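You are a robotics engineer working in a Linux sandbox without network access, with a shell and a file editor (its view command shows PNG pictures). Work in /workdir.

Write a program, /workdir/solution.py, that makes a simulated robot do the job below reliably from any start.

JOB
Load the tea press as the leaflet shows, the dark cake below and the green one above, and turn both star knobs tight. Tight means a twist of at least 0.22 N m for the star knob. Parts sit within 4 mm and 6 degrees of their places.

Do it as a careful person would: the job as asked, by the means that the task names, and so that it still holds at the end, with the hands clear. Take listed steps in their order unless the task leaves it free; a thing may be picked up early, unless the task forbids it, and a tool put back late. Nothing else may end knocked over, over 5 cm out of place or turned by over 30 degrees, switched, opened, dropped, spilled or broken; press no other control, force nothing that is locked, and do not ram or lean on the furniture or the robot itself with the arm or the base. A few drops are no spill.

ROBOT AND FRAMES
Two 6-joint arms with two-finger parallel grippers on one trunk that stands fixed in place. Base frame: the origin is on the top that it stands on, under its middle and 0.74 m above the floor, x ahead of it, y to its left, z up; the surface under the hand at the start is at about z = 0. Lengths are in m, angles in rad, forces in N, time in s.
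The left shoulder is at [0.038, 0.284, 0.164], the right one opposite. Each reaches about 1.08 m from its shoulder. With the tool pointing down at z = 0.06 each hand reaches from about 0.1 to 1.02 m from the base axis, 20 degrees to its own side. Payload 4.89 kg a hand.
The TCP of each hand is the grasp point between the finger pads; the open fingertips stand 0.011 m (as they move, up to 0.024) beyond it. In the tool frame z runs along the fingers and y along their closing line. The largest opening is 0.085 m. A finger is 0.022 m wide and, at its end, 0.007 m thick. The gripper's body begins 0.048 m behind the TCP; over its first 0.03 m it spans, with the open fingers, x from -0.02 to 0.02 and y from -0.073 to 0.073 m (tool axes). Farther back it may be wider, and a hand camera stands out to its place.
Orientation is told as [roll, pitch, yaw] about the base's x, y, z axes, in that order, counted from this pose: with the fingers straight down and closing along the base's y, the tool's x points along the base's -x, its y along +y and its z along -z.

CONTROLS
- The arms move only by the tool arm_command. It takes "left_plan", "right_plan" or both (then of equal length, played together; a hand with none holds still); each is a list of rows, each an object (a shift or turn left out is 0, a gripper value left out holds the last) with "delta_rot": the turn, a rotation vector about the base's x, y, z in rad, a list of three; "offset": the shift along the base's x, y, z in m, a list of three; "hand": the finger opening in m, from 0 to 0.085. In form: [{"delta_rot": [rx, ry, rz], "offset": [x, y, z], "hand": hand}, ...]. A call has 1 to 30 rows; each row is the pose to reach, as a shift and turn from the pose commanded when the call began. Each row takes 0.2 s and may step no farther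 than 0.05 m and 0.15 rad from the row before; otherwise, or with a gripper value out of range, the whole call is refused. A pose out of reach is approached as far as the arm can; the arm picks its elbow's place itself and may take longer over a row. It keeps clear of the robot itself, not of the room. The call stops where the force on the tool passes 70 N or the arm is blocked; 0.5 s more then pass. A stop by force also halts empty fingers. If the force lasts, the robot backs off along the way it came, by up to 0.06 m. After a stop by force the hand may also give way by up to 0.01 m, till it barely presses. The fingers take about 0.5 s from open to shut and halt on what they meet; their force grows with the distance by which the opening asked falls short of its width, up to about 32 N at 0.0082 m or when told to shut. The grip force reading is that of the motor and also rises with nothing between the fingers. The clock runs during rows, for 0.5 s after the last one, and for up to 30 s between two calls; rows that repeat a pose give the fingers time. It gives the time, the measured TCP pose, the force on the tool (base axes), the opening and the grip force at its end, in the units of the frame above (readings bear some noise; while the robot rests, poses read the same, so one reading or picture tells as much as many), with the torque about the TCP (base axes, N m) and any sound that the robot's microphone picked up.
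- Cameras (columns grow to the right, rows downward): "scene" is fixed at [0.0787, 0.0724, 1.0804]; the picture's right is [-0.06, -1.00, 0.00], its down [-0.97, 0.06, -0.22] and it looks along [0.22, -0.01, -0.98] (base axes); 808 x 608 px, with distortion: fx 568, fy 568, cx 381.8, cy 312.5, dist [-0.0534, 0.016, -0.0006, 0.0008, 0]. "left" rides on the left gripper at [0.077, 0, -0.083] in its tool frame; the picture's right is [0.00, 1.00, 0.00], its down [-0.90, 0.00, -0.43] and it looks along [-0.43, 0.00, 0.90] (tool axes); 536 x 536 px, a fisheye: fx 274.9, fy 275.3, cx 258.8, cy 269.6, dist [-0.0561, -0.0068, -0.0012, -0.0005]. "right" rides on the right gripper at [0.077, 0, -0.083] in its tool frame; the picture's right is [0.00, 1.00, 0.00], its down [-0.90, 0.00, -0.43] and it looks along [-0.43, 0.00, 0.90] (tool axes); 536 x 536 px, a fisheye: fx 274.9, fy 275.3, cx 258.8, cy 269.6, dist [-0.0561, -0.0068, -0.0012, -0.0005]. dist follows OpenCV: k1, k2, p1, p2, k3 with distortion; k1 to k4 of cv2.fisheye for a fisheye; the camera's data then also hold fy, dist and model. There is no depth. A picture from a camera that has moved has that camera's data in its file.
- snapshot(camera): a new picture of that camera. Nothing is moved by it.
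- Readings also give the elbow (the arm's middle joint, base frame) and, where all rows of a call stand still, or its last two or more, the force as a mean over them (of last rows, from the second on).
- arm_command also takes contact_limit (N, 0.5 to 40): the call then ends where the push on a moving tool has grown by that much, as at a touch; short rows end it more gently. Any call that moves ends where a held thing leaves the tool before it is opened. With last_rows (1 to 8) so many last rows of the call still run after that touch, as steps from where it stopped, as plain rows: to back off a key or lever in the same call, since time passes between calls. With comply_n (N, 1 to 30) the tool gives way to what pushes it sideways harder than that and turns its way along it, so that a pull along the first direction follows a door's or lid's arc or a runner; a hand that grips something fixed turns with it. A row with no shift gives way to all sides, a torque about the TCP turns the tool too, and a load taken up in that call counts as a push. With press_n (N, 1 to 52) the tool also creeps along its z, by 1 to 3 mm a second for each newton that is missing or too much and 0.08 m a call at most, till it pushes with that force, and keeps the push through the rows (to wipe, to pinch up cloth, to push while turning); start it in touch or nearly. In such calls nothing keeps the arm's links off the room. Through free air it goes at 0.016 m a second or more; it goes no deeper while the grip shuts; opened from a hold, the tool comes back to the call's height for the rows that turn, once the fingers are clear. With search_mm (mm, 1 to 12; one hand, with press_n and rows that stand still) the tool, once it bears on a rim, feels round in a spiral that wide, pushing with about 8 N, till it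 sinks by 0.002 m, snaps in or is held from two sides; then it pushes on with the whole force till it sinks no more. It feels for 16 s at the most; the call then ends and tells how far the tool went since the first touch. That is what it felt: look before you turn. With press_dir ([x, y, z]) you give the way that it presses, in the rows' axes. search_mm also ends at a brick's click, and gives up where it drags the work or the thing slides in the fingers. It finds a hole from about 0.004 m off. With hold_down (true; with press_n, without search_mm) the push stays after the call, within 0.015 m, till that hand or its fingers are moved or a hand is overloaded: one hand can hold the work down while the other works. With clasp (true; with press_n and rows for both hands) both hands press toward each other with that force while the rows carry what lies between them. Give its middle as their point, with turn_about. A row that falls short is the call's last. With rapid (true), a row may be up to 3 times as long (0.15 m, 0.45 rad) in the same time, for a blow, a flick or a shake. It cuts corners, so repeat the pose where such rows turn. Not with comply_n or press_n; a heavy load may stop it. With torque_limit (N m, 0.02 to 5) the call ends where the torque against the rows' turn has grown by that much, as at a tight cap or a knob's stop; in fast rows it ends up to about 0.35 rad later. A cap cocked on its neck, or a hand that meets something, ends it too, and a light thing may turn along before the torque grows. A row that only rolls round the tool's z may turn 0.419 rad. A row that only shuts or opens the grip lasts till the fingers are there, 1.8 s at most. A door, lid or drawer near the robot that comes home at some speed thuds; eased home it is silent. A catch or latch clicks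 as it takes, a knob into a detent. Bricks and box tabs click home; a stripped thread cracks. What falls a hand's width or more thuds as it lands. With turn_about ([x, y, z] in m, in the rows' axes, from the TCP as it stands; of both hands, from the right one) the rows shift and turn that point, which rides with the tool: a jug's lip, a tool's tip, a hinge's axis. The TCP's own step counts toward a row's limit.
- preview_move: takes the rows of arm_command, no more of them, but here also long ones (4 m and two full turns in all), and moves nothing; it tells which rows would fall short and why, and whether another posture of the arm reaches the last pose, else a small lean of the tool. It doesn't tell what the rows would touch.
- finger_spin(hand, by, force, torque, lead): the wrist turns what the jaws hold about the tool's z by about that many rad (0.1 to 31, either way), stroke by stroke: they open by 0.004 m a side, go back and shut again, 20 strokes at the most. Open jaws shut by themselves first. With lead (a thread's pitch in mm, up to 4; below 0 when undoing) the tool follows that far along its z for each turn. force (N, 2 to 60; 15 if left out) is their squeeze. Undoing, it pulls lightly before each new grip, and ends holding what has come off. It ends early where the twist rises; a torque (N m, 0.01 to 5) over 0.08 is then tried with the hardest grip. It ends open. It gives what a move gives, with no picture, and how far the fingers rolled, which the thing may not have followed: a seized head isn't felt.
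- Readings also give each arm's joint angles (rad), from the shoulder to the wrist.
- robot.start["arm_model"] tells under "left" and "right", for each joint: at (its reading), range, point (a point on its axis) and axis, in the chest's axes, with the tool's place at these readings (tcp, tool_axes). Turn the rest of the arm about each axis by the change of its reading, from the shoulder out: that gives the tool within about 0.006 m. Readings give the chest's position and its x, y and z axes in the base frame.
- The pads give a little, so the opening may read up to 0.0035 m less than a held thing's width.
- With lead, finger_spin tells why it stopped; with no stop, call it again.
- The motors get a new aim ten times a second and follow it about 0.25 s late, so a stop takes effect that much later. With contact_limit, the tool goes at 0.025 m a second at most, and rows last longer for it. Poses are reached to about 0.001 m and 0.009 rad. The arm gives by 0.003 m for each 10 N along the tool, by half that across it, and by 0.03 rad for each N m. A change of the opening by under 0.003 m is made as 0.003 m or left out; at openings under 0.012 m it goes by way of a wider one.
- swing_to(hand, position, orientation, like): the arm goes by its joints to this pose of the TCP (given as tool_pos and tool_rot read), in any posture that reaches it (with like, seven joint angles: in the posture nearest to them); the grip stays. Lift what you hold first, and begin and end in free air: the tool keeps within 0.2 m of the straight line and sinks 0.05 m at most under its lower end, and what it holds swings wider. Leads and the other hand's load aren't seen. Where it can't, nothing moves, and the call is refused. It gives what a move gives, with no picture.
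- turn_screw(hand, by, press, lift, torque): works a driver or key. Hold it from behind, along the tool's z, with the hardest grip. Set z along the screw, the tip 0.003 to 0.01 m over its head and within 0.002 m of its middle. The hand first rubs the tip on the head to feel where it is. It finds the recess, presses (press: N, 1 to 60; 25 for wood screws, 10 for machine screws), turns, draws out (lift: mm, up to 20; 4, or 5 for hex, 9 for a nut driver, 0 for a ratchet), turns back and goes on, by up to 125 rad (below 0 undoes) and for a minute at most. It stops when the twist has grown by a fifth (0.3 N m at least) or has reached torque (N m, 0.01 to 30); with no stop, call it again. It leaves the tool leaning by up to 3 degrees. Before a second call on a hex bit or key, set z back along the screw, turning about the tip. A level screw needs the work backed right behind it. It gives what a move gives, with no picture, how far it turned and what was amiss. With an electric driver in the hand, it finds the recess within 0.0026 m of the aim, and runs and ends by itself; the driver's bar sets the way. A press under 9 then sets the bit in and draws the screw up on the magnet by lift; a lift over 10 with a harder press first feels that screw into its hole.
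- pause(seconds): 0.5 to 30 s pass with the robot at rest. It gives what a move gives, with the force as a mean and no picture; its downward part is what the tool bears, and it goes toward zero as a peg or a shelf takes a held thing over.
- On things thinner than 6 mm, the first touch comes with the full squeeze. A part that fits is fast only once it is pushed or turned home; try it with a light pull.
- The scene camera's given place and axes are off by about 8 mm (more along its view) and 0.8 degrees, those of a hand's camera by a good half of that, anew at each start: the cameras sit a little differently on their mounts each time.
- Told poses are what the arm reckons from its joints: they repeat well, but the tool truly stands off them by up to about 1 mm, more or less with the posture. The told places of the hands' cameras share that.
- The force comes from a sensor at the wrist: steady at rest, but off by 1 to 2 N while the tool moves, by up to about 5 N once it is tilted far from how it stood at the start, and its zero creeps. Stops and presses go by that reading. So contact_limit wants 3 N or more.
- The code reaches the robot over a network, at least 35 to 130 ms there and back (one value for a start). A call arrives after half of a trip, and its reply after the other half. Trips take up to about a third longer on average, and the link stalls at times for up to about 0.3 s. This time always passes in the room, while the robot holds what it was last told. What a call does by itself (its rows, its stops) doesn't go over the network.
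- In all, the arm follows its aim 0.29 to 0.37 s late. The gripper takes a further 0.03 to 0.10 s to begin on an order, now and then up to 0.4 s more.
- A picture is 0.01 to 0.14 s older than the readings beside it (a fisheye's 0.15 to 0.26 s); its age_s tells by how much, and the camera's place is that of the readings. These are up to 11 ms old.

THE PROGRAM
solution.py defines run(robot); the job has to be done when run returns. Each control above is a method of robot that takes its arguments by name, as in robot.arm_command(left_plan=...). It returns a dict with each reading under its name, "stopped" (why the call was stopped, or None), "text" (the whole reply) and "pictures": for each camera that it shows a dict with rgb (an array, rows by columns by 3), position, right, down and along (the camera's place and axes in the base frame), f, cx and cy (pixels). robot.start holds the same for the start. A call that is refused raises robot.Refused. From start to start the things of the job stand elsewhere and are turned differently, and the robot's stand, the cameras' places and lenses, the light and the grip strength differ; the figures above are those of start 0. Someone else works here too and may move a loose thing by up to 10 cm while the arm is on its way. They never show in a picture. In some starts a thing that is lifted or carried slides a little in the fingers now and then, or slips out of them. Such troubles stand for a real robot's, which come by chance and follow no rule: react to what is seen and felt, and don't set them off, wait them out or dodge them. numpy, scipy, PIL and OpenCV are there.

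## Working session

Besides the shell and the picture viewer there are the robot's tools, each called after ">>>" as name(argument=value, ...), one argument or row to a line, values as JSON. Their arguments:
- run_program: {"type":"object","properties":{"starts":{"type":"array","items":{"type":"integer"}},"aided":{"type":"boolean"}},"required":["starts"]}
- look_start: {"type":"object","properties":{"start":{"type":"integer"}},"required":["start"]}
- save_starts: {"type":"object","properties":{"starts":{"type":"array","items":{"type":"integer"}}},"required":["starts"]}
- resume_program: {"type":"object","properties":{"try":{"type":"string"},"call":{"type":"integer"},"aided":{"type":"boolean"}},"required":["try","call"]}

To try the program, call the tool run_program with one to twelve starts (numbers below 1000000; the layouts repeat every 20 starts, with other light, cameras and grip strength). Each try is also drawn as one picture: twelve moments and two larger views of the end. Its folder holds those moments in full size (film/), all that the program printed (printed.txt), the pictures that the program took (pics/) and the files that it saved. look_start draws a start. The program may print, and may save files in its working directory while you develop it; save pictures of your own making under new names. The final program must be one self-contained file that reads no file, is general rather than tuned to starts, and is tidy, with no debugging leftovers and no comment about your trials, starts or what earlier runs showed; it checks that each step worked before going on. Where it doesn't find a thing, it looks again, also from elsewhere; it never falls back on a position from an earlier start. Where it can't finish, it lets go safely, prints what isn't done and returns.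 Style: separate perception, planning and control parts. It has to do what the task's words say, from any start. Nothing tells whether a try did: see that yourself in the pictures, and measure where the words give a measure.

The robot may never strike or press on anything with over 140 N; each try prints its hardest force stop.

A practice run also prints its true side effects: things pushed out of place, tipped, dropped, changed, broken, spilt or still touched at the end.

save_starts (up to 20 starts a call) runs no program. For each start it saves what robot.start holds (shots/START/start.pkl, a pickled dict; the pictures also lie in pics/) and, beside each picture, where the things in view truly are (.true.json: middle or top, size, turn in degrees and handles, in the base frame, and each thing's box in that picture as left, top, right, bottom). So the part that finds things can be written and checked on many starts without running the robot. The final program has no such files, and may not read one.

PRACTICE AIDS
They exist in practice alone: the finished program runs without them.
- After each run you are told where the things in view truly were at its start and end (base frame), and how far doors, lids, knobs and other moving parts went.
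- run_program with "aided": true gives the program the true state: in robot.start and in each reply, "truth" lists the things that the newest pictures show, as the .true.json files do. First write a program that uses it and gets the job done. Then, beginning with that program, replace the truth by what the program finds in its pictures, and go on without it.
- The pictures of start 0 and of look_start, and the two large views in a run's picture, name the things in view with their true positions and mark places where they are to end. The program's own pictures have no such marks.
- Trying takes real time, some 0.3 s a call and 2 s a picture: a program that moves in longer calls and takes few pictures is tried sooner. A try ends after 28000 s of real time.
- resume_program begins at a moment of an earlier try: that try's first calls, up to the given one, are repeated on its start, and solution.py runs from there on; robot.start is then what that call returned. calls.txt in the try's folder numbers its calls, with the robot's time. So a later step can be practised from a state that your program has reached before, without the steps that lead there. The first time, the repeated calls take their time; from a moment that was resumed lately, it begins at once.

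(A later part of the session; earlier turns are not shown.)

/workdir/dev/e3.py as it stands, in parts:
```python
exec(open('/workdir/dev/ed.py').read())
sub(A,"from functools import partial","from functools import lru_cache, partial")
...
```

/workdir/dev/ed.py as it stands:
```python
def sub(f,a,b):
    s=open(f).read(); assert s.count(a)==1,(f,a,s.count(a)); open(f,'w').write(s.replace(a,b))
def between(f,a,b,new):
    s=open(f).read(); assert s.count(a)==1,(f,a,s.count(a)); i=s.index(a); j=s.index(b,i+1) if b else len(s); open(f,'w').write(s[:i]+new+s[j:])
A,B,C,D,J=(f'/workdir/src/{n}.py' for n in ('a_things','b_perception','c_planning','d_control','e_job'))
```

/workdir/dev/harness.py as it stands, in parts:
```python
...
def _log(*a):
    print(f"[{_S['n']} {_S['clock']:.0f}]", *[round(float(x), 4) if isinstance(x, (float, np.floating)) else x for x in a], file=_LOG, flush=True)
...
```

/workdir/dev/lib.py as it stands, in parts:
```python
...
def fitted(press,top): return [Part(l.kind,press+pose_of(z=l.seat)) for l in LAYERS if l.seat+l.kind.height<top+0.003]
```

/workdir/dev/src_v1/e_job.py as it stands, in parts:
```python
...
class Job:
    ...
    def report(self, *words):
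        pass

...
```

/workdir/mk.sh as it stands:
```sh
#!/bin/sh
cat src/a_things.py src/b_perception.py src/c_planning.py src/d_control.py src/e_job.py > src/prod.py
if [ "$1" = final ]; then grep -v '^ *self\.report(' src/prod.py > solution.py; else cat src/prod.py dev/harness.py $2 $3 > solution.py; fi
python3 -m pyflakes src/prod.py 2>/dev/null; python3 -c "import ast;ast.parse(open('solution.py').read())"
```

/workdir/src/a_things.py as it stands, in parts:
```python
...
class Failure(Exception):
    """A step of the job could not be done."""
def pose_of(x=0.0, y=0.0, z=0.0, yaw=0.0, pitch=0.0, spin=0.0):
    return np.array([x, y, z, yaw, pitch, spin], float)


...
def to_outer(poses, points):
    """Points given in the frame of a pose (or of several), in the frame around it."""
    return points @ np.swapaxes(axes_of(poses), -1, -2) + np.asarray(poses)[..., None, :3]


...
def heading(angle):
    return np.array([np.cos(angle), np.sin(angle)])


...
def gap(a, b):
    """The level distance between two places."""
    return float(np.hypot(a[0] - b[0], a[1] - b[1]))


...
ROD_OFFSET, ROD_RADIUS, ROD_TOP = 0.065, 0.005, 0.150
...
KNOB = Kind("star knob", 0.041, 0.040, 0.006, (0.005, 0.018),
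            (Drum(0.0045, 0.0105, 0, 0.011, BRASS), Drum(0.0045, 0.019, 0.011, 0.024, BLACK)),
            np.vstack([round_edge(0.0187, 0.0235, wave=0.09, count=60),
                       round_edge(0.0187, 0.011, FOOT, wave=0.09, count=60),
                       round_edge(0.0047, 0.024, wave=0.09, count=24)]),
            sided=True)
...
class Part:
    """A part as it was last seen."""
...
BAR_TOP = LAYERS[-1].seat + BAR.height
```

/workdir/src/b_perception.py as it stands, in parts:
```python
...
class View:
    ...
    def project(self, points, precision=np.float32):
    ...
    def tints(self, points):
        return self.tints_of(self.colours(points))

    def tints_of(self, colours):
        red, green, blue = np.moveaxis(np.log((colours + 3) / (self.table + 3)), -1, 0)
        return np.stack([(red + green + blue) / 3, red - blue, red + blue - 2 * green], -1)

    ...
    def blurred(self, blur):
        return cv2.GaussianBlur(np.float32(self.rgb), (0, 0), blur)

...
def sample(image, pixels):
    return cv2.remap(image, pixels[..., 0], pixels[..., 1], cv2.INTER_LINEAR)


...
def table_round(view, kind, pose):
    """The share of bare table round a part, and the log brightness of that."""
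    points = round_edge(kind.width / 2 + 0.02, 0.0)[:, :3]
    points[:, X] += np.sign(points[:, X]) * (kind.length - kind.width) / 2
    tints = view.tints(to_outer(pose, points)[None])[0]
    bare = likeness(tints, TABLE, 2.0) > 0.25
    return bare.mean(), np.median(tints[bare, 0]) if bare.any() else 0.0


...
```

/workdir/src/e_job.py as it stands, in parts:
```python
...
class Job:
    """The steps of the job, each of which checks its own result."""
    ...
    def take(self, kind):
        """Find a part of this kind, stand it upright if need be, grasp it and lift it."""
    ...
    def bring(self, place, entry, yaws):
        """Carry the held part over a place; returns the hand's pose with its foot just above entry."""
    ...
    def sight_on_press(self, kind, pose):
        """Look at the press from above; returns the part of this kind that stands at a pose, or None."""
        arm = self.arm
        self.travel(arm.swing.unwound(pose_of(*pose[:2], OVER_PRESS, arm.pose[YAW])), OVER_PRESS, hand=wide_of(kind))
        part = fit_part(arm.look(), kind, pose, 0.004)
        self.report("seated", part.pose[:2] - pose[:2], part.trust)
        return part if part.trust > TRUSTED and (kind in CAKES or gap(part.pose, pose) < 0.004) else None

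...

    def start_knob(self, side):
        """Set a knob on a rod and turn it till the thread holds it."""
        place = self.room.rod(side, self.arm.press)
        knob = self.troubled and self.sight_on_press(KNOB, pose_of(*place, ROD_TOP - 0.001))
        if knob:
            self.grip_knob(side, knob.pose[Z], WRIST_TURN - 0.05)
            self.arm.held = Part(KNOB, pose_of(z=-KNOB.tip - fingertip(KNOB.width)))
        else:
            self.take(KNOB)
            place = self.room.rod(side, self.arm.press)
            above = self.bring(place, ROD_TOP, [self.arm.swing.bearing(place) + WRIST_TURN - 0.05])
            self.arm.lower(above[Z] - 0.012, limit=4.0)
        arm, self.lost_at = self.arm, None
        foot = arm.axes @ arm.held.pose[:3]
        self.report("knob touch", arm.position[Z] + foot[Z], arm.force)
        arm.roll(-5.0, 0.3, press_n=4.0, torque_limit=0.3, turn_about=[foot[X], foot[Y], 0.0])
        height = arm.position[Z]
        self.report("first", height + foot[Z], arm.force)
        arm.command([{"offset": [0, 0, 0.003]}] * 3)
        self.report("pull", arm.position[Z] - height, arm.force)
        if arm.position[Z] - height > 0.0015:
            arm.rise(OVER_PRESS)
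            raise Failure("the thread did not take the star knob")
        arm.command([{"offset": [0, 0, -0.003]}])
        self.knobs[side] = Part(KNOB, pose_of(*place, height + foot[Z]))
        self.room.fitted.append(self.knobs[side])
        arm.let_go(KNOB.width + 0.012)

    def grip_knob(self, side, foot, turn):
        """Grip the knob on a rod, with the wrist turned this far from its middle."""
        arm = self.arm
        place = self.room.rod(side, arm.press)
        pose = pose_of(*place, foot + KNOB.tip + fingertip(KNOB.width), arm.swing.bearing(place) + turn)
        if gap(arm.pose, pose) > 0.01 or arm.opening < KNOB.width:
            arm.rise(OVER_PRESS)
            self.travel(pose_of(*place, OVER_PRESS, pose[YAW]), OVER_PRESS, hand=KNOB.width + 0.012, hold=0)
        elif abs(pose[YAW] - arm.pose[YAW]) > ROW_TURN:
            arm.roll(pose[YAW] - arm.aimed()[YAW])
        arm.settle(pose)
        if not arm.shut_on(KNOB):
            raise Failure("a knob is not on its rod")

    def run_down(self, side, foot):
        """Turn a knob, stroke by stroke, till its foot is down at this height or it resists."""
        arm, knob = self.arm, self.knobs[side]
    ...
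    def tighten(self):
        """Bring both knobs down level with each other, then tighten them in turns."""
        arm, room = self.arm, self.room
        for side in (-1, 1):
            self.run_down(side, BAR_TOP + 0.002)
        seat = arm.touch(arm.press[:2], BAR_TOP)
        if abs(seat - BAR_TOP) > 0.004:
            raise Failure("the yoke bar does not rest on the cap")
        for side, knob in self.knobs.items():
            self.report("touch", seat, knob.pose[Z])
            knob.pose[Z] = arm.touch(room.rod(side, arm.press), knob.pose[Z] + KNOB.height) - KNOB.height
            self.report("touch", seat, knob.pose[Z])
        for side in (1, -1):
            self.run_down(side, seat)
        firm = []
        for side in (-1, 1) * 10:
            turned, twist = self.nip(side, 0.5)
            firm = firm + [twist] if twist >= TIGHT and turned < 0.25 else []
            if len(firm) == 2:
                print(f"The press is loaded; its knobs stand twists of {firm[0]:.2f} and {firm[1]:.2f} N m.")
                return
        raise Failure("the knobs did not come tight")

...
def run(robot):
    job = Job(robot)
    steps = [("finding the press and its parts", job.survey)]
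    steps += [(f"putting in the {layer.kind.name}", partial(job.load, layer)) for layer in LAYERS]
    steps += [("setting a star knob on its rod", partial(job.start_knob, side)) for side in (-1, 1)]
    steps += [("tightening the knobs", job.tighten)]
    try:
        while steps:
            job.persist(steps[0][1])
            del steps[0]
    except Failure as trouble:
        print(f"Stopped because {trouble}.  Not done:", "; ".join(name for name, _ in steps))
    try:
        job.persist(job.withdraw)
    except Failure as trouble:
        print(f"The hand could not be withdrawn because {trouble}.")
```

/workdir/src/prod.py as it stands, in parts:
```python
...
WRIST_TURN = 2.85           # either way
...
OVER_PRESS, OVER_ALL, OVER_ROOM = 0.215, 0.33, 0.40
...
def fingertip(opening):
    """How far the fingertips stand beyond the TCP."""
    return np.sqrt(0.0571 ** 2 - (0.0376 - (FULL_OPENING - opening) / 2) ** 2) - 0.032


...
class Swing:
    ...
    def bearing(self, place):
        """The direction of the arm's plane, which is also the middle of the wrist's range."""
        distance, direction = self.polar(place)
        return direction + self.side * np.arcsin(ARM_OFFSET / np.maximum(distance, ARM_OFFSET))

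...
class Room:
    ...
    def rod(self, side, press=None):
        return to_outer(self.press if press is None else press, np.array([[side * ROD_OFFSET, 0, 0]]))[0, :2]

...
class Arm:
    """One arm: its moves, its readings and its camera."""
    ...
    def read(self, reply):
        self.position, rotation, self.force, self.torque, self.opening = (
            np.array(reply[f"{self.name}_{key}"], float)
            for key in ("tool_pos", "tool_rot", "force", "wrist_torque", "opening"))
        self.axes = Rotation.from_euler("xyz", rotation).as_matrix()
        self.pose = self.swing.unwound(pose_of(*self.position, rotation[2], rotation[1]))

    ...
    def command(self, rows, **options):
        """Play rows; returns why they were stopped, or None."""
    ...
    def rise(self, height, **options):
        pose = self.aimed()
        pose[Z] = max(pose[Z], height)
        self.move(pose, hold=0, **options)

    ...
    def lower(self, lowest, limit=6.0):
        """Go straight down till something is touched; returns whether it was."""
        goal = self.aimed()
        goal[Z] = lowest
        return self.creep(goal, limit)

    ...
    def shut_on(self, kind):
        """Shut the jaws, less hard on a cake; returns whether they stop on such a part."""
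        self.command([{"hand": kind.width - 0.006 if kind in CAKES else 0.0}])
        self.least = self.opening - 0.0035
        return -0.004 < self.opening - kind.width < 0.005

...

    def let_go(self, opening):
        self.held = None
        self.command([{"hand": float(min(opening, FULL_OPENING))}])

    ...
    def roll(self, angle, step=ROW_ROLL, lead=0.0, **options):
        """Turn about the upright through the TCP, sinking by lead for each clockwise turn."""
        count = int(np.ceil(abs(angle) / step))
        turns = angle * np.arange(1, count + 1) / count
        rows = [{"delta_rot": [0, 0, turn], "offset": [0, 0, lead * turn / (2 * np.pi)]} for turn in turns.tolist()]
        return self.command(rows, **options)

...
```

```bash
cd /workdir && python3 - <<'EOF'
exec(open('dev/ed.py').read())
sub(B,'''    tints = view.tints(to_outer(pose, points)[None])[0]
    bare = likeness''','''    tints = view.tints_of(sample(view.blurred(2.0), view.project(to_outer(pose, points)[None])))[0]
    bare = likeness''')
sub(D,'''    def let_go(self, opening):''','''    def stands_pull(self):
        """Whether what the jaws hold stays where it is under a light pull."""
        height = self.position[Z]
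        self.command([{"offset": [0, 0, 0.005]}] * 3)
        fast = self.position[Z] < height + 0.0015
        self.command([{"offset": [0, 0, -0.004]}])
        return fast

    def let_go(self, opening):''')
between(J,'    def start_knob(self, side):','    def grip_knob(','''    def fit_knob(self, side):
        """Have a knob on a rod, and down near the bar."""
        if side not in self.knobs:
            self.start_knob(side)
        self.run_down(side, BAR_TOP + 0.002)

    def start_knob(self, side):
        """Set a knob on a rod and turn it till the thread holds it."""
        place = self.room.rod(side, self.arm.press)
        knob = self.troubled and self.sight_on_press(KNOB, pose_of(*place, ROD_TOP - 0.001))
        if knob:
            self.grip_knob(side, knob.pose[Z], WRIST_TURN - 0.05)
            self.arm.held = Part(KNOB, pose_of(z=-KNOB.tip - fingertip(KNOB.width)))
        else:
            self.take(KNOB)
            place = self.room.rod(side, self.arm.press)
            above = self.bring(place, ROD_TOP, [self.arm.swing.bearing(place) + WRIST_TURN - 0.05])
            self.arm.lower(above[Z] - 0.012, limit=4.0)
        arm, self.lost_at = self.arm, None
        foot = arm.axes @ arm.held.pose[:3]
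        self.report("knob touch", arm.position[Z] + foot[Z], arm.force)
        arm.roll(-5.0, 0.3, press_n=4.0, torque_limit=0.3, turn_about=[foot[X], foot[Y], 0.0])
        self.report("first", arm.position[Z] + foot[Z], arm.force)
        if not arm.stands_pull():
            arm.rise(OVER_PRESS)
            raise Failure("the thread did not take the star knob")
        self.report("pulled", arm.position[Z] + foot[Z], arm.force)
        self.knobs[side] = Part(KNOB, pose_of(*place, arm.position[Z] + foot[Z]))
        self.room.fitted.append(self.knobs[side])
        arm.let_go(KNOB.width + 0.012)

''')
sub(J,'''        if not arm.shut_on(KNOB):
            raise Failure("a knob is not on its rod")''','''        if not arm.shut_on(KNOB):
            if side in self.knobs:
                self.room.fitted.remove(self.knobs.pop(side))
            self.lost_at = pose
            raise Failure("a knob is not on its rod")''')
sub(J,'''        """Bring both knobs down level with each other, then tighten them in turns."""
        arm, room = self.arm, self.room
        for side in (-1, 1):
            self.run_down(side, BAR_TOP + 0.002)
''','''        """Bring both knobs down level with each other, then tighten them in turns."""
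        for side in (-1, 1):
            self.fit_knob(side)
        arm, room = self.arm, self.room
''')
sub(J,'partial(job.start_knob, side)) for','partial(job.fit_knob, side)) for')
EOF
cat dev/short.py dev/drop.py; python3 dev/aug.py 'runs/0[23][0-4]_*' none,noise
```

```text
Job.tighten = lambda self: None
_c = Job.__init__
def _init(self, r):
    _c(self, r)
Job.__init__ = _init
# deliberate drops, for practice only
Job.tighten = lambda self: None
_S['cap'] = 1100
_D = dict(armed=False, done=set(), rng=None, p={'star knob': 0.8, 'pressure cap': 0.8, 'yoke bar': 0.6})
def _drop(arm, rows):
    held, asked, arm.held = arm.held, arm.asked, None
    _command(arm, rows + [dict(rows[-1], hand=min(0.085, held.kind.width + 0.02))] if rows else [{'hand': min(0.085, held.kind.width + 0.02)}])
    _log('NOTE DROP', held.kind.name, 'at', to_inner(arm.press, arm.position).round(3), 'lean', arm.pose[PITCH])
    arm.held = held
    _command(arm, [{'hand': asked}])
_bring = Job.bring
def _bring2(self, place, entry, yaws):
    if _D['rng'] is None: _D['rng'] = np.random.default_rng(int(self.robot.start['left_tool_pos'][0] * 1e4) + 2)
    rng, arm = _D['rng'], self.arm
    key = (arm.held.kind.name, round(entry, 3), len(self.knobs))
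    armed = key not in _D['done'] and rng.random() < _D['p'].get(arm.held.kind.name, 0.3)
    _D['done'].add(key)
    if armed and arm.held.kind is not BAR and rng.random() < (0.0 if arm.held.kind.sided else 0.35):
        lean = rng.choice([-1.2, 1.2, 1.4])
        for yaw in rng.uniform(-3, 3, 12):
            pose = arm.swing.unwound(pose_of(*arm.pose[:2], 0.14, yaw, lean))
            route = self.route(arm, pose, 0.14)
            if arm.swing.reaches(pose) and self.room.clearance(arm.swing, pose[None], self.balls(arm), self.room.solids())[0] > 0.03 and arm.can_follow(route):
                arm.move(*route); _drop(arm, [])
    _D['armed'] = armed
    return _bring(self, place, entry, yaws)
Job.bring = _bring2
_command = Arm.command
def _command2(self, rows, **o):
    if _D['armed'] and self.held is not None and len(rows) > 4:
        _D['armed'] = False
        n = len(rows) - 2
        k = int(_D['rng'].integers(max(0, n - 5), n) if _D['rng'].random() < 0.8 else _D['rng'].integers(0, n))
        _drop(self, rows[:k + 1])
    return _command(self, rows, **o)
Arm.command = _command2
none
   mould ring      93 <.3 0 <.5 0 trust [0.8  0.85 0.92] err [1.96 2.45] bare [0.62 0.75] col [0.52 0.63]
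   dark tea cake   50 <.3 0 <.5 0 trust [0.61 0.72 0.88] err [2.11 2.35] bare [0.56 0.8 ] col [0.69 0.76]
   green tea cake  53 <.3 0 <.5 0 trust [0.62 0.68 0.84] err [3.09 4.02] bare [0.58 0.83] col [0.85 0.92]
   plunger         97 <.3 0 <.5 0 trust [0.8  0.86 0.94] err [2.09 2.42] bare [0.79 0.89] col [0.6  0.71]
   pressure cap    60 <.3 0 <.5 0 trust [0.85 0.88 0.95] err [1.63 2.55] bare [0.62 0.87] col [0.57 0.81]
   yoke bar        44 <.3 0 <.5 0 trust [0.83 0.85 0.92] err [2.09 2.23] bare [0.62 0.68] col [0.8  0.83]
   star knob       103 <.3 0 <.5 0 trust [0.64 0.82 0.93] err [1.83 2.41] bare [0.6  0.88] col [0.52 0.72]
noise
   mould ring      93 <.3 0 <.5 0 trust [0.8  0.85 0.92] err [1.96 2.42] bare [0.58 0.73] col [0.53 0.61]
   dark tea cake   50 <.3 0 <.5 0 trust [0.6  0.63 0.8 ] err [2.24 2.32] bare [0.56 0.77] col [0.61 0.74]
   green tea cake  53 <.3 0 <.5 0 trust [0.59 0.66 0.84] err [4.01 4.88] bare [0.56 0.8 ] col [0.89 0.91]
   plunger         97 <.3 0 <.5 0 trust [0.8  0.86 0.94] err [2.09 2.46] bare [0.75 0.87] col [0.63 0.72]
   pressure cap    60 <.3 0 <.5 0 trust [0.85 0.87 0.95] err [1.64 2.5 ] bare [0.58 0.83] col [0.62 0.81]
   yoke bar        44 <.3 0 <.5 0 trust [0.8  0.84 0.9 ] err [2.07 2.2 ] bare [0.58 0.65] col [0.79 0.82]
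   star knob       103 <.3 0 <.5 0 trust [0.62 0.8  0.93] err [1.89 2.41] bare [0.52 0.84] col [0.59 0.72]
[[-0.7  -0.58 -0.47 -0.22 -0.02  0.05  0.09]
 [-0.12 -0.11 -0.08 -0.02  0.03  0.04  0.06]
 [-0.06 -0.04 -0.03 -0.    0.02  0.03  0.03]]
65.75334239006042
```

```bash
cd /workdir && cat > dev/cock.py <<'EOF'
# deliberate mis-starts of the knobs, for practice only
_C = dict(tries={}, fake=False, mode=None)
_start = Job.start_knob
def _start2(self, side):
    if _C['mode'] is None: _C['mode'] = int(abs(self.robot.start['left_tool_pos'][0]) * 1e4) % 2
    n = _C['tries'][side] = _C['tries'].get(side, 0) + 1
    _C['off'] = n == 1
    _C['fake'] = n == 1 and (side > 0) == bool(_C['mode'])
    try: return _start(self, side)
    finally: _C['off'] = _C['fake'] = False
Job.start_knob = _start2
_bring = Job.bring
def _bring2(self, place, entry, yaws):
    if _C.get('off') and self.arm.held.kind is KNOB:
        rng = np.random.default_rng(int(_S['clock'] * 10))
        off = rng.uniform(0.003, 0.005) * heading(rng.uniform(0, 6.3)); _log('NOTE OFF', off, 'fake', _C['fake'])
        place = place + off
    return _bring(self, place, entry, yaws)
Job.bring = _bring2
_pull = Arm.stands_pull
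def _pull2(self):
    r = _pull(self); _log('NOTE pull', r, [(t['centre'], t['tilt']) for t in _S['truth'] or [] if t['name'] == 'star knob' and gap(t['centre'], self.position) < 0.02])
    return r or _C['fake']
Arm.stands_pull = _pull2
EOF
./mk.sh dev dev/cock.py
```

```text
(no output)
```

>>> run_program(
  starts=[1000,601939,601434,1415,601636,500018,601232,500013,500010,1400,500019,500017],
  aided=true,
)

```text
start 1000: the program ran to its end; ended at 1003 s after 580 calls; force stops 0; side effects: none; picture: runs/043_start1000/film.png
truly, at the start (base frame, m): mould ring middle [0.432, 0.061, 0.015], turned -159.0 degrees; dark tea cake middle [0.286, 0.331, 0.009], turned 177.0 degrees; plunger middle [0.426, 0.32, 0.012], turned -98.0 degrees; mould ring middle [0.283, -0.139, 0.015], turned 74.0 degrees; green tea cake middle [0.38, -0.145, 0.009], turned 70.0 degrees; plunger middle [0.17, -0.243, 0.012], turned 97.0 degrees; pressure cap middle [0.181, 0.211, 0.011], turned -104.0 degrees; yoke bar middle [0.18, 0.057, 0.009], turned -87.0 degrees; star knob middle [0.334, -0.355, 0.012], turned 138.0 degrees; star knob middle [0.09, 0.037, 0.012], turned 130.0 degrees; leaflet middle [0.613, 0.154, 0.133], turned -83.0 degrees
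truly, at the end (base frame, m): mould ring middle [0.315, 0.05, 0.072], turned -159.0 degrees; plunger middle [0.315, 0.049, 0.053], turned -99.0 degrees; mould ring middle [0.315, 0.049, 0.031], turned 88.0 degrees; plunger middle [0.316, 0.051, 0.094], turned 93.0 degrees; pressure cap middle [0.315, 0.05, 0.111], turned -100.0 degrees; yoke bar middle [0.315, 0.05, 0.131], turned -91.0 degrees; star knob middle [0.315, 0.115, 0.152], turned -42.0 degrees; star knob middle [0.315, -0.015, 0.152], turned -141.0 degrees; leaflet middle [0.613, 0.154, 0.133], turned -83.0 degrees
The press is loaded; its knobs stand twists of 0.41 and 0.59 N m.

start 601939: the program ran to its end; ended at 986 s after 647 calls; force stops 0; side effects: none; picture: runs/043_start601939/film.png
truly, at the start (base frame, m): mould ring middle [0.296, 0.09, 0.015], turned 32.0 degrees; dark tea cake middle [0.232, 0.305, 0.009], turned 130.0 degrees; plunger middle [0.407, 0.147, 0.012], turned 68.0 degrees; mould ring middle [0.471, -0.242, 0.015], turned -111.0 degrees; green tea cake middle [0.273, -0.266, 0.009], turned 110.0 degrees; plunger middle [0.468, -0.036, 0.012], turned 93.0 degrees; pressure cap middle [0.43, 0.252, 0.011], turned -122.0 degrees; yoke bar middle [0.21, -0.028, 0.009], turned -92.0 degrees; star knob middle [0.49, -0.362, 0.012], turned 102.0 degrees; star knob middle [0.391, -0.361, 0.012], turned 116.0 degrees; leaflet middle [0.678, 0.033, 0.133], turned -81.0 degrees
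truly, at the end (base frame, m): mould ring middle [0.364, -0.049, 0.031], turned 14.0 degrees; plunger middle [0.365, -0.048, 0.094], turned 69.0 degrees; mould ring middle [0.365, -0.048, 0.072], turned -65.0 degrees; green tea cake middle [0.365, -0.048, 0.073], turned 150.0 degrees; plunger middle [0.365, -0.048, 0.053], turned 124.0 degrees; pressure cap middle [0.365, -0.049, 0.111], turned -121.0 degrees; yoke bar middle [0.366, -0.05, 0.131], turned -90.0 degrees; star knob middle [0.365, 0.015, 0.152], turned 41.0 degrees; star knob middle [0.365, -0.115, 0.152], turned 180.0 degrees; leaflet middle [0.678, 0.033, 0.133], turned -81.0 degrees
The press is loaded; its knobs stand twists of 0.35 and 0.47 N m.

start 601434: the program ran to its end; ended at 948 s after 591 calls; force stops 0; side effects: none; picture: runs/043_start601434/film.png
truly, at the start (base frame, m): mould ring middle [0.151, 0.245, 0.015], turned 65.0 degrees; dark tea cake middle [0.481, 0.236, 0.009], turned 75.0 degrees; plunger middle [0.473, 0.441, 0.012], turned -155.0 degrees; mould ring middle [0.222, -0.021, 0.015], turned 137.0 degrees; green tea cake middle [0.374, -0.161, 0.009], turned -75.0 degrees; plunger middle [0.516, 0.01, 0.012], turned -27.0 degrees; pressure cap middle [0.339, 0.297, 0.011], turned -34.0 degrees; yoke bar middle [0.189, 0.089, 0.009], turned -24.0 degrees; star knob middle [0.345, -0.352, 0.012], turned 73.0 degrees; star knob middle [0.14, -0.059, 0.012], turned 6.0 degrees; leaflet middle [0.709, 0.113, 0.133], turned -90.0 degrees
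truly, at the end (base frame, m): mould ring middle [0.365, 0.05, 0.072], turned 36.0 degrees; plunger middle [0.364, 0.05, 0.094], turned -129.0 degrees; mould ring middle [0.365, 0.05, 0.031], turned 137.0 degrees; plunger middle [0.365, 0.05, 0.053], turned -12.0 degrees; pressure cap middle [0.364, 0.051, 0.111], turned 11.0 degrees; yoke bar middle [0.364, 0.05, 0.131], turned -90.0 degrees; star knob middle [0.365, 0.115, 0.152], turned 1.0 degrees; star knob middle [0.365, -0.015, 0.152], turned 27.0 degrees; leaflet middle [0.709, 0.113, 0.133], turned -90.0 degrees
The press is loaded; its knobs stand twists of 0.50 and 0.37 N m.

start 1415: the program ran to its end; ended at 873 s after 559 calls; force stops 0; side effects: none; picture: runs/043_start1415/film.png
truly, at the start (base frame, m): mould ring middle [0.125, 0.121, 0.015], turned -19.0 degrees; dark tea cake middle [0.099, 0.034, 0.009], turned 101.0 degrees; plunger middle [0.376, -0.115, 0.012], turned 6.0 degrees; mould ring middle [0.22, -0.314, 0.015], turned -106.0 degrees; green tea cake middle [0.317, -0.264, 0.009], turned 56.0 degrees; plunger middle [0.285, -0.153, 0.012], turned 61.0 degrees; pressure cap middle [0.512, 0.277, 0.011], turned -72.0 degrees; yoke bar middle [0.392, 0.093, 0.009], turned 119.0 degrees; star knob middle [0.148, -0.077, 0.012], turned -158.0 degrees; star knob middle [0.319, -0.441, 0.012], turned -86.0 degrees; leaflet middle [0.587, -0.093, 0.133], turned -86.0 degrees
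truly, at the end (base frame, m): mould ring middle [0.265, 0.0, 0.031], turned -49.0 degrees; plunger middle [0.264, 0.0, 0.094], turned 4.0 degrees; mould ring middle [0.265, -0.001, 0.072], turned -81.0 degrees; plunger middle [0.264, -0.001, 0.053], turned 32.0 degrees; pressure cap middle [0.265, 0.001, 0.111], turned -118.0 degrees; yoke bar middle [0.265, 0.001, 0.131], turned 90.0 degrees; star knob middle [0.265, -0.065, 0.152], turned 48.0 degrees; star knob middle [0.265, 0.065, 0.152], turned -153.0 degrees; leaflet middle [0.587, -0.093, 0.133], turned -86.0 degrees
The press is loaded; its knobs stand twists of 0.35 and 0.39 N m.

start 601636: the program ran to its end; ended at 762 s after 483 calls; force stops 0; side effects: none; picture: runs/043_start601636/film.png
truly, at the start (base frame, m): mould ring middle [0.216, 0.297, 0.015], turned -93.0 degrees; dark tea cake middle [0.225, 0.154, 0.009], turned 18.0 degrees; plunger middle [0.481, 0.21, 0.012], turned -127.0 degrees; mould ring middle [0.411, -0.006, 0.015], turned 6.0 degrees; green tea cake middle [0.116, -0.083, 0.009], turned 18.0 degrees; plunger middle [0.319, 0.176, 0.012], turned 30.0 degrees; pressure cap middle [0.376, 0.329, 0.011], turned -40.0 degrees; yoke bar middle [0.207, -0.031, 0.009], turned -75.0 degrees; star knob middle [0.334, -0.191, 0.012], turned 8.0 degrees; star knob middle [0.293, -0.289, 0.012], turned 62.0 degrees; leaflet middle [0.609, -0.116, 0.133], turned -103.0 degrees
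truly, at the end (base frame, m): mould ring middle [0.314, 0.001, 0.072], turned -108.0 degrees; dark tea cake middle [0.316, 0.0, 0.032], turned -9.0 degrees; plunger middle [0.314, 0.001, 0.053], turned -127.0 degrees; mould ring middle [0.315, 0.001, 0.031], turned -39.0 degrees; green tea cake middle [0.313, 0.002, 0.073], turned 11.0 degrees; plunger middle [0.314, 0.001, 0.094], turned 31.0 degrees; pressure cap middle [0.314, 0.001, 0.111], turned -40.0 degrees; yoke bar middle [0.315, 0.001, 0.131], turned -90.0 degrees; star knob middle [0.315, 0.065, 0.152], turned 180.0 degrees; star knob middle [0.315, -0.065, 0.152], turned -87.0 degrees; leaflet middle [0.609, -0.116, 0.133], turned -103.0 degrees
The press is loaded; its knobs stand twists of 0.41 and 0.37 N m.

start 500018: the program ran to its end; ended at 1501 s after 810 calls; force stops 1, the hardest at 70 N; side effects: none; picture: runs/043_start500018/film.png
truly, at the start (base frame, m): mould ring middle [0.414, 0.306, 0.015], turned 155.0 degrees; dark tea cake middle [0.253, 0.167, 0.009], turned 113.0 degrees; plunger middle [0.313, -0.213, 0.012], turned 107.0 degrees; mould ring middle [0.195, -0.133, 0.015], turned 127.0 degrees; green tea cake middle [0.324, -0.32, 0.009], turned 71.0 degrees; plunger middle [0.456, -0.218, 0.012], turned -90.0 degrees; pressure cap middle [0.489, 0.185, 0.011], turned 114.0 degrees; yoke bar middle [0.148, 0.032, 0.009], turned -116.0 degrees; star knob middle [0.477, -0.132, 0.012], turned 43.0 degrees; star knob middle [0.249, -0.397, 0.012], turned 99.0 degrees; leaflet middle [0.71, -0.079, 0.133], turned -91.0 degrees
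truly, at the end (base frame, m): mould ring middle [0.365, -0.05, 0.072], turned 154.0 degrees; plunger middle [0.365, -0.05, 0.053], turned 107.0 degrees; mould ring middle [0.364, -0.05, 0.031], turned 127.0 degrees; plunger middle [0.365, -0.05, 0.094], turned -90.0 degrees; pressure cap middle [0.365, -0.05, 0.111], turned 114.0 degrees; yoke bar middle [0.365, -0.05, 0.131], turned -90.0 degrees; star knob middle [0.066, 0.005, 0.016], turned -82.0 degrees; star knob middle [0.365, -0.115, 0.154], turned 11.0 degrees
2
    v = _look(self)
  File "solution.py", line 1327, in look
    picture = self.robot.snapshot(camera=self.name)["pictures"][self.name]
              ~~~~~~~~~~~~~~~~~~~^^^^^^^^^^^^^^^^^^
  File "solution.py", line 2062, in call
    if _S['clock'] > _S.get('cap', 1500): raise RuntimeError('time cap')
                                          ^^^^^^^^^^^^^^^^^^^^^^^^^^^^^^
RuntimeError: time cap

start 601232: the program ran to its end; ended at 827 s after 511 calls; force stops 2, the hardest at 70 N; side effects: none; picture: runs/043_start601232/film.png
truly, at the start (base frame, m): mould ring middle [0.42, 0.13, 0.015], turned 168.0 degrees; dark tea cake middle [0.408, 0.345, 0.009], turned -46.0 degrees; plunger middle [0.098, 0.111, 0.012], turned -23.0 degrees; mould ring middle [0.248, -0.361, 0.015], turned 123.0 degrees; green tea cake middle [0.438, 0.03, 0.009], turned -102.0 degrees; plunger middle [0.344, -0.303, 0.012], turned 84.0 degrees; pressure cap middle [0.282, 0.221, 0.011], turned -51.0 degrees; yoke bar middle [0.15, -0.058, 0.009], turned 127.0 degrees; star knob middle [0.354, -0.211, 0.012], turned 48.0 degrees; star knob middle [0.442, -0.409, 0.012], turned -169.0 degrees; leaflet middle [0.633, -0.109, 0.133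], turned -83.0 degrees
truly, at the end (base frame, m): mould ring middle [0.315, 0.001, 0.031], turned 154.0 degrees; plunger middle [0.315, 0.001, 0.053], turned -13.0 degrees; mould ring middle [0.315, 0.001, 0.072], turned 138.0 degrees; plunger middle [0.315, 0.002, 0.094], turned 86.0 degrees; pressure cap middle [0.315, 0.002, 0.111], turned -37.0 degrees; yoke bar middle [0.316, 0.0, 0.131], turned 90.0 degrees; star knob middle [0.315, -0.065, 0.152], turned -133.0 degrees; star knob middle [0.315, 0.065, 0.152], turned -104.0 degrees; leaflet middle [0.633, -0.109, 0.133], turned -83.0 degrees
The press is loaded; its knobs stand twists of 0.37 and 0.36 N m.

start 500013: the program ran to its end; ended at 1024 s after 564 calls; force stops 0; side effects: none; picture: runs/043_start500013/film.png
truly, at the start (base frame, m): mould ring middle [0.356, 0.005, 0.015], turned -143.0 degrees; dark tea cake middle [0.28, 0.362, 0.009], turned 145.0 degrees; plunger middle [0.285, 0.271, 0.012], turned 52.0 degrees; mould ring middle [0.286, -0.116, 0.015], turned -30.0 degrees; green tea cake middle [0.388, -0.245, 0.009], turned 154.0 degrees; plunger middle [0.232, -0.351, 0.012], turned -147.0 degrees; pressure cap middle [0.184, 0.374, 0.011], turned -22.0 degrees; yoke bar middle [0.115, -0.113, 0.009], turned -90.0 degrees; star knob middle [0.11, 0.039, 0.012], turned 61.0 degrees; star knob middle [0.195, -0.209, 0.012], turned -106.0 degrees; leaflet middle [0.553, -0.033, 0.133], turned -96.0 degrees
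truly, at the end (base frame, m): mould ring middle [0.264, 0.049, 0.031], turned 173.0 degrees; plunger middle [0.264, 0.05, 0.053], turned 36.0 degrees; mould ring middle [0.265, 0.05, 0.072], turned -30.0 degrees; plunger middle [0.264, 0.051, 0.094], turned -152.0 degrees; pressure cap middle [0.264, 0.05, 0.111], turned -74.0 degrees; yoke bar middle [0.265, 0.051, 0.131], turned -90.0 degrees; star knob middle [0.265, -0.015, 0.152], turned -167.0 degrees; star knob middle [0.265, 0.115, 0.152], turned 105.0 degrees; leaflet middle [0.553, -0.033, 0.133], turned -96.0 degrees
The press is loaded; its knobs stand twists of 0.39 and 0.45 N m.

start 500010: the program ran to its end; ended at 707 s after 439 calls; force stops 0; side effects: none; picture: runs/043_start500010/film.png
truly, at the start (base frame, m): mould ring middle [0.41, 0.332, 0.015], turned 151.0 degrees; dark tea cake middle [0.116, 0.129, 0.009], turned -147.0 degrees; plunger middle [0.297, 0.328, 0.012], turned 170.0 degrees; mould ring middle [0.114, -0.121, 0.015], turned 15.0 degrees; green tea cake middle [0.402, -0.227, 0.009], turned -67.0 degrees; plunger middle [0.413, -0.135, 0.012], turned 107.0 degrees; pressure cap middle [0.486, 0.024, 0.011], turned 85.0 degrees; yoke bar middle [0.31, -0.16, 0.009], turned 74.0 degrees; star knob middle [0.396, -0.364, 0.012], turned -102.0 degrees; star knob middle [0.151, -0.031, 0.012], turned -21.0 degrees; leaflet middle [0.656, -0.069, 0.133], turned -88.0 degrees
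truly, at the end (base frame, m): mould ring middle [0.365, 0.051, 0.031], turned 127.0 degrees; dark tea cake middle [0.366, 0.051, 0.033], turned -131.0 degrees; plunger middle [0.366, 0.05, 0.053], turned 159.0 degrees; mould ring middle [0.366, 0.05, 0.072], turned 1.0 degrees; green tea cake middle [0.365, 0.05, 0.073], turned -68.0 degrees; plunger middle [0.365, 0.05, 0.094], turned 137.0 degrees; pressure cap middle [0.365, 0.05, 0.111], turned 86.0 degrees; yoke bar middle [0.365, 0.05, 0.131], turned 90.0 degrees; star knob middle [0.365, 0.115, 0.152], turned 157.0 degrees; star knob middle [0.365, -0.015, 0.152], turned 10.0 degrees; leaflet middle [0.656, -0.069, 0.133], turned -88.0 degrees
The press is loaded; its knobs stand twists of 0.44 and 0.37 N m.

start 1400: the program ran to its end; ended at 1345 s after 756 calls; force stops 0; side effects: none; picture: runs/043_start1400/film.png
truly, at the start (base frame, m): mould ring middle [0.432, 0.061, 0.015], turned -159.0 degrees; dark tea cake middle [0.286, 0.331, 0.009], turned 177.0 degrees; plunger middle [0.426, 0.32, 0.012], turned -98.0 degrees; mould ring middle [0.283, -0.139, 0.015], turned 74.0 degrees; green tea cake middle [0.38, -0.145, 0.009], turned 70.0 degrees; plunger middle [0.17, -0.243, 0.012], turned 97.0 degrees; pressure cap middle [0.181, 0.211, 0.011], turned -104.0 degrees; yoke bar middle [0.18, 0.057, 0.009], turned -87.0 degrees; star knob middle [0.334, -0.355, 0.012], turned 138.0 degrees; star knob middle [0.09, 0.037, 0.012], turned 130.0 degrees; leaflet middle [0.613, 0.154, 0.133], turned -83.0 degrees
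truly, at the end (base frame, m): mould ring middle [0.315, 0.05, 0.031], turned -114.0 degrees; plunger middle [0.315, 0.05, 0.053], turned -98.0 degrees; mould ring middle [0.315, 0.05, 0.072], turned 89.0 degrees; plunger middle [0.316, 0.05, 0.094], turned 93.0 degrees; pressure cap middle [0.315, 0.05, 0.111], turned -99.0 degrees; yoke bar middle [0.315, 0.049, 0.131], turned -90.0 degrees; star knob middle [0.315, 0.115, 0.152], turned -155.0 degrees; star knob middle [0.315, -0.015, 0.152], turned -72.0 degrees; leaflet middle [0.613, 0.154, 0.133], turned -83.0 degrees
The press is loaded; its knobs stand twists of 0.56 and 0.47 N m.

start 500019: the program ran to its end; ended at 712 s after 489 calls; force stops 0; side effects: none; picture: runs/043_start500019/film.png
truly, at the start (base frame, m): mould ring middle [0.296, 0.09, 0.015], turned 32.0 degrees; dark tea cake middle [0.232, 0.305, 0.009], turned 130.0 degrees; plunger middle [0.407, 0.147, 0.012], turned 68.0 degrees; mould ring middle [0.471, -0.242, 0.015], turned -111.0 degrees; green tea cake middle [0.273, -0.266, 0.009], turned 110.0 degrees; plunger middle [0.468, -0.036, 0.012], turned 93.0 degrees; pressure cap middle [0.43, 0.252, 0.011], turned -122.0 degrees; yoke bar middle [0.21, -0.028, 0.009], turned -92.0 degrees; star knob middle [0.49, -0.362, 0.012], turned 102.0 degrees; star knob middle [0.391, -0.361, 0.012], turned 116.0 degrees; leaflet middle [0.678, 0.033, 0.133], turned -81.0 degrees
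truly, at the end (base frame, m): mould ring middle [0.364, -0.05, 0.031], turned 29.0 degrees; plunger middle [0.364, -0.05, 0.094], turned 73.0 degrees; mould ring middle [0.364, -0.051, 0.072], turned -156.0 degrees; green tea cake middle [0.365, -0.051, 0.073], turned 78.0 degrees; plunger middle [0.364, -0.05, 0.053], turned 123.0 degrees; pressure cap middle [0.364, -0.05, 0.111], turned -122.0 degrees; yoke bar middle [0.364, -0.05, 0.131], turned -90.0 degrees; star knob middle [0.365, 0.015, 0.152], turned 104.0 degrees; star knob middle [0.365, -0.115, 0.152], turned 81.0 degrees; leaflet middle [0.678, 0.033, 0.133], turned -81.0 degrees
The press is loaded; its knobs stand twists of 0.45 and 0.46 N m.

start 500017: the program ran to its end; ended at 915 s after 611 calls; force stops 0; side effects: none; picture: runs/043_start500017/film.png
truly, at the start (base frame, m): mould ring middle [0.325, 0.266, 0.015], turned 13.0 degrees; dark tea cake middle [0.412, 0.361, 0.009], turned 143.0 degrees; plunger middle [0.173, 0.178, 0.012], turned -137.0 degrees; mould ring middle [0.274, -0.255, 0.015], turned 121.0 degrees; green tea cake middle [0.465, -0.282, 0.009], turned -36.0 degrees; plunger middle [0.458, -0.094, 0.012], turned -6.0 degrees; pressure cap middle [0.202, 0.039, 0.011], turned 157.0 degrees; yoke bar middle [0.464, 0.059, 0.009], turned -104.0 degrees; star knob middle [0.279, -0.053, 0.012], turned 41.0 degrees; star knob middle [0.455, -0.183, 0.012], turned 99.0 degrees; leaflet middle [0.66, 0.166, 0.133], turned -103.0 degrees
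truly, at the end (base frame, m): mould ring middle [0.366, 0.051, 0.031], turned -3.0 degrees; plunger middle [0.366, 0.051, 0.094], turned -152.0 degrees; mould ring middle [0.366, 0.051, 0.072], turned 166.0 degrees; plunger middle [0.366, 0.051, 0.053], turned -39.0 degrees; pressure cap middle [0.365, 0.052, 0.111], turned 156.0 degrees; yoke bar middle [0.365, 0.051, 0.131], turned -90.0 degrees; star knob middle [0.365, -0.015, 0.152], turned 107.0 degrees; star knob middle [0.365, 0.115, 0.152], turned 162.0 degrees; leaflet middle [0.66, 0.166, 0.133], turned -103.0 degrees
The press is loaded; its knobs stand twists of 0.35 and 0.52 N m.
```

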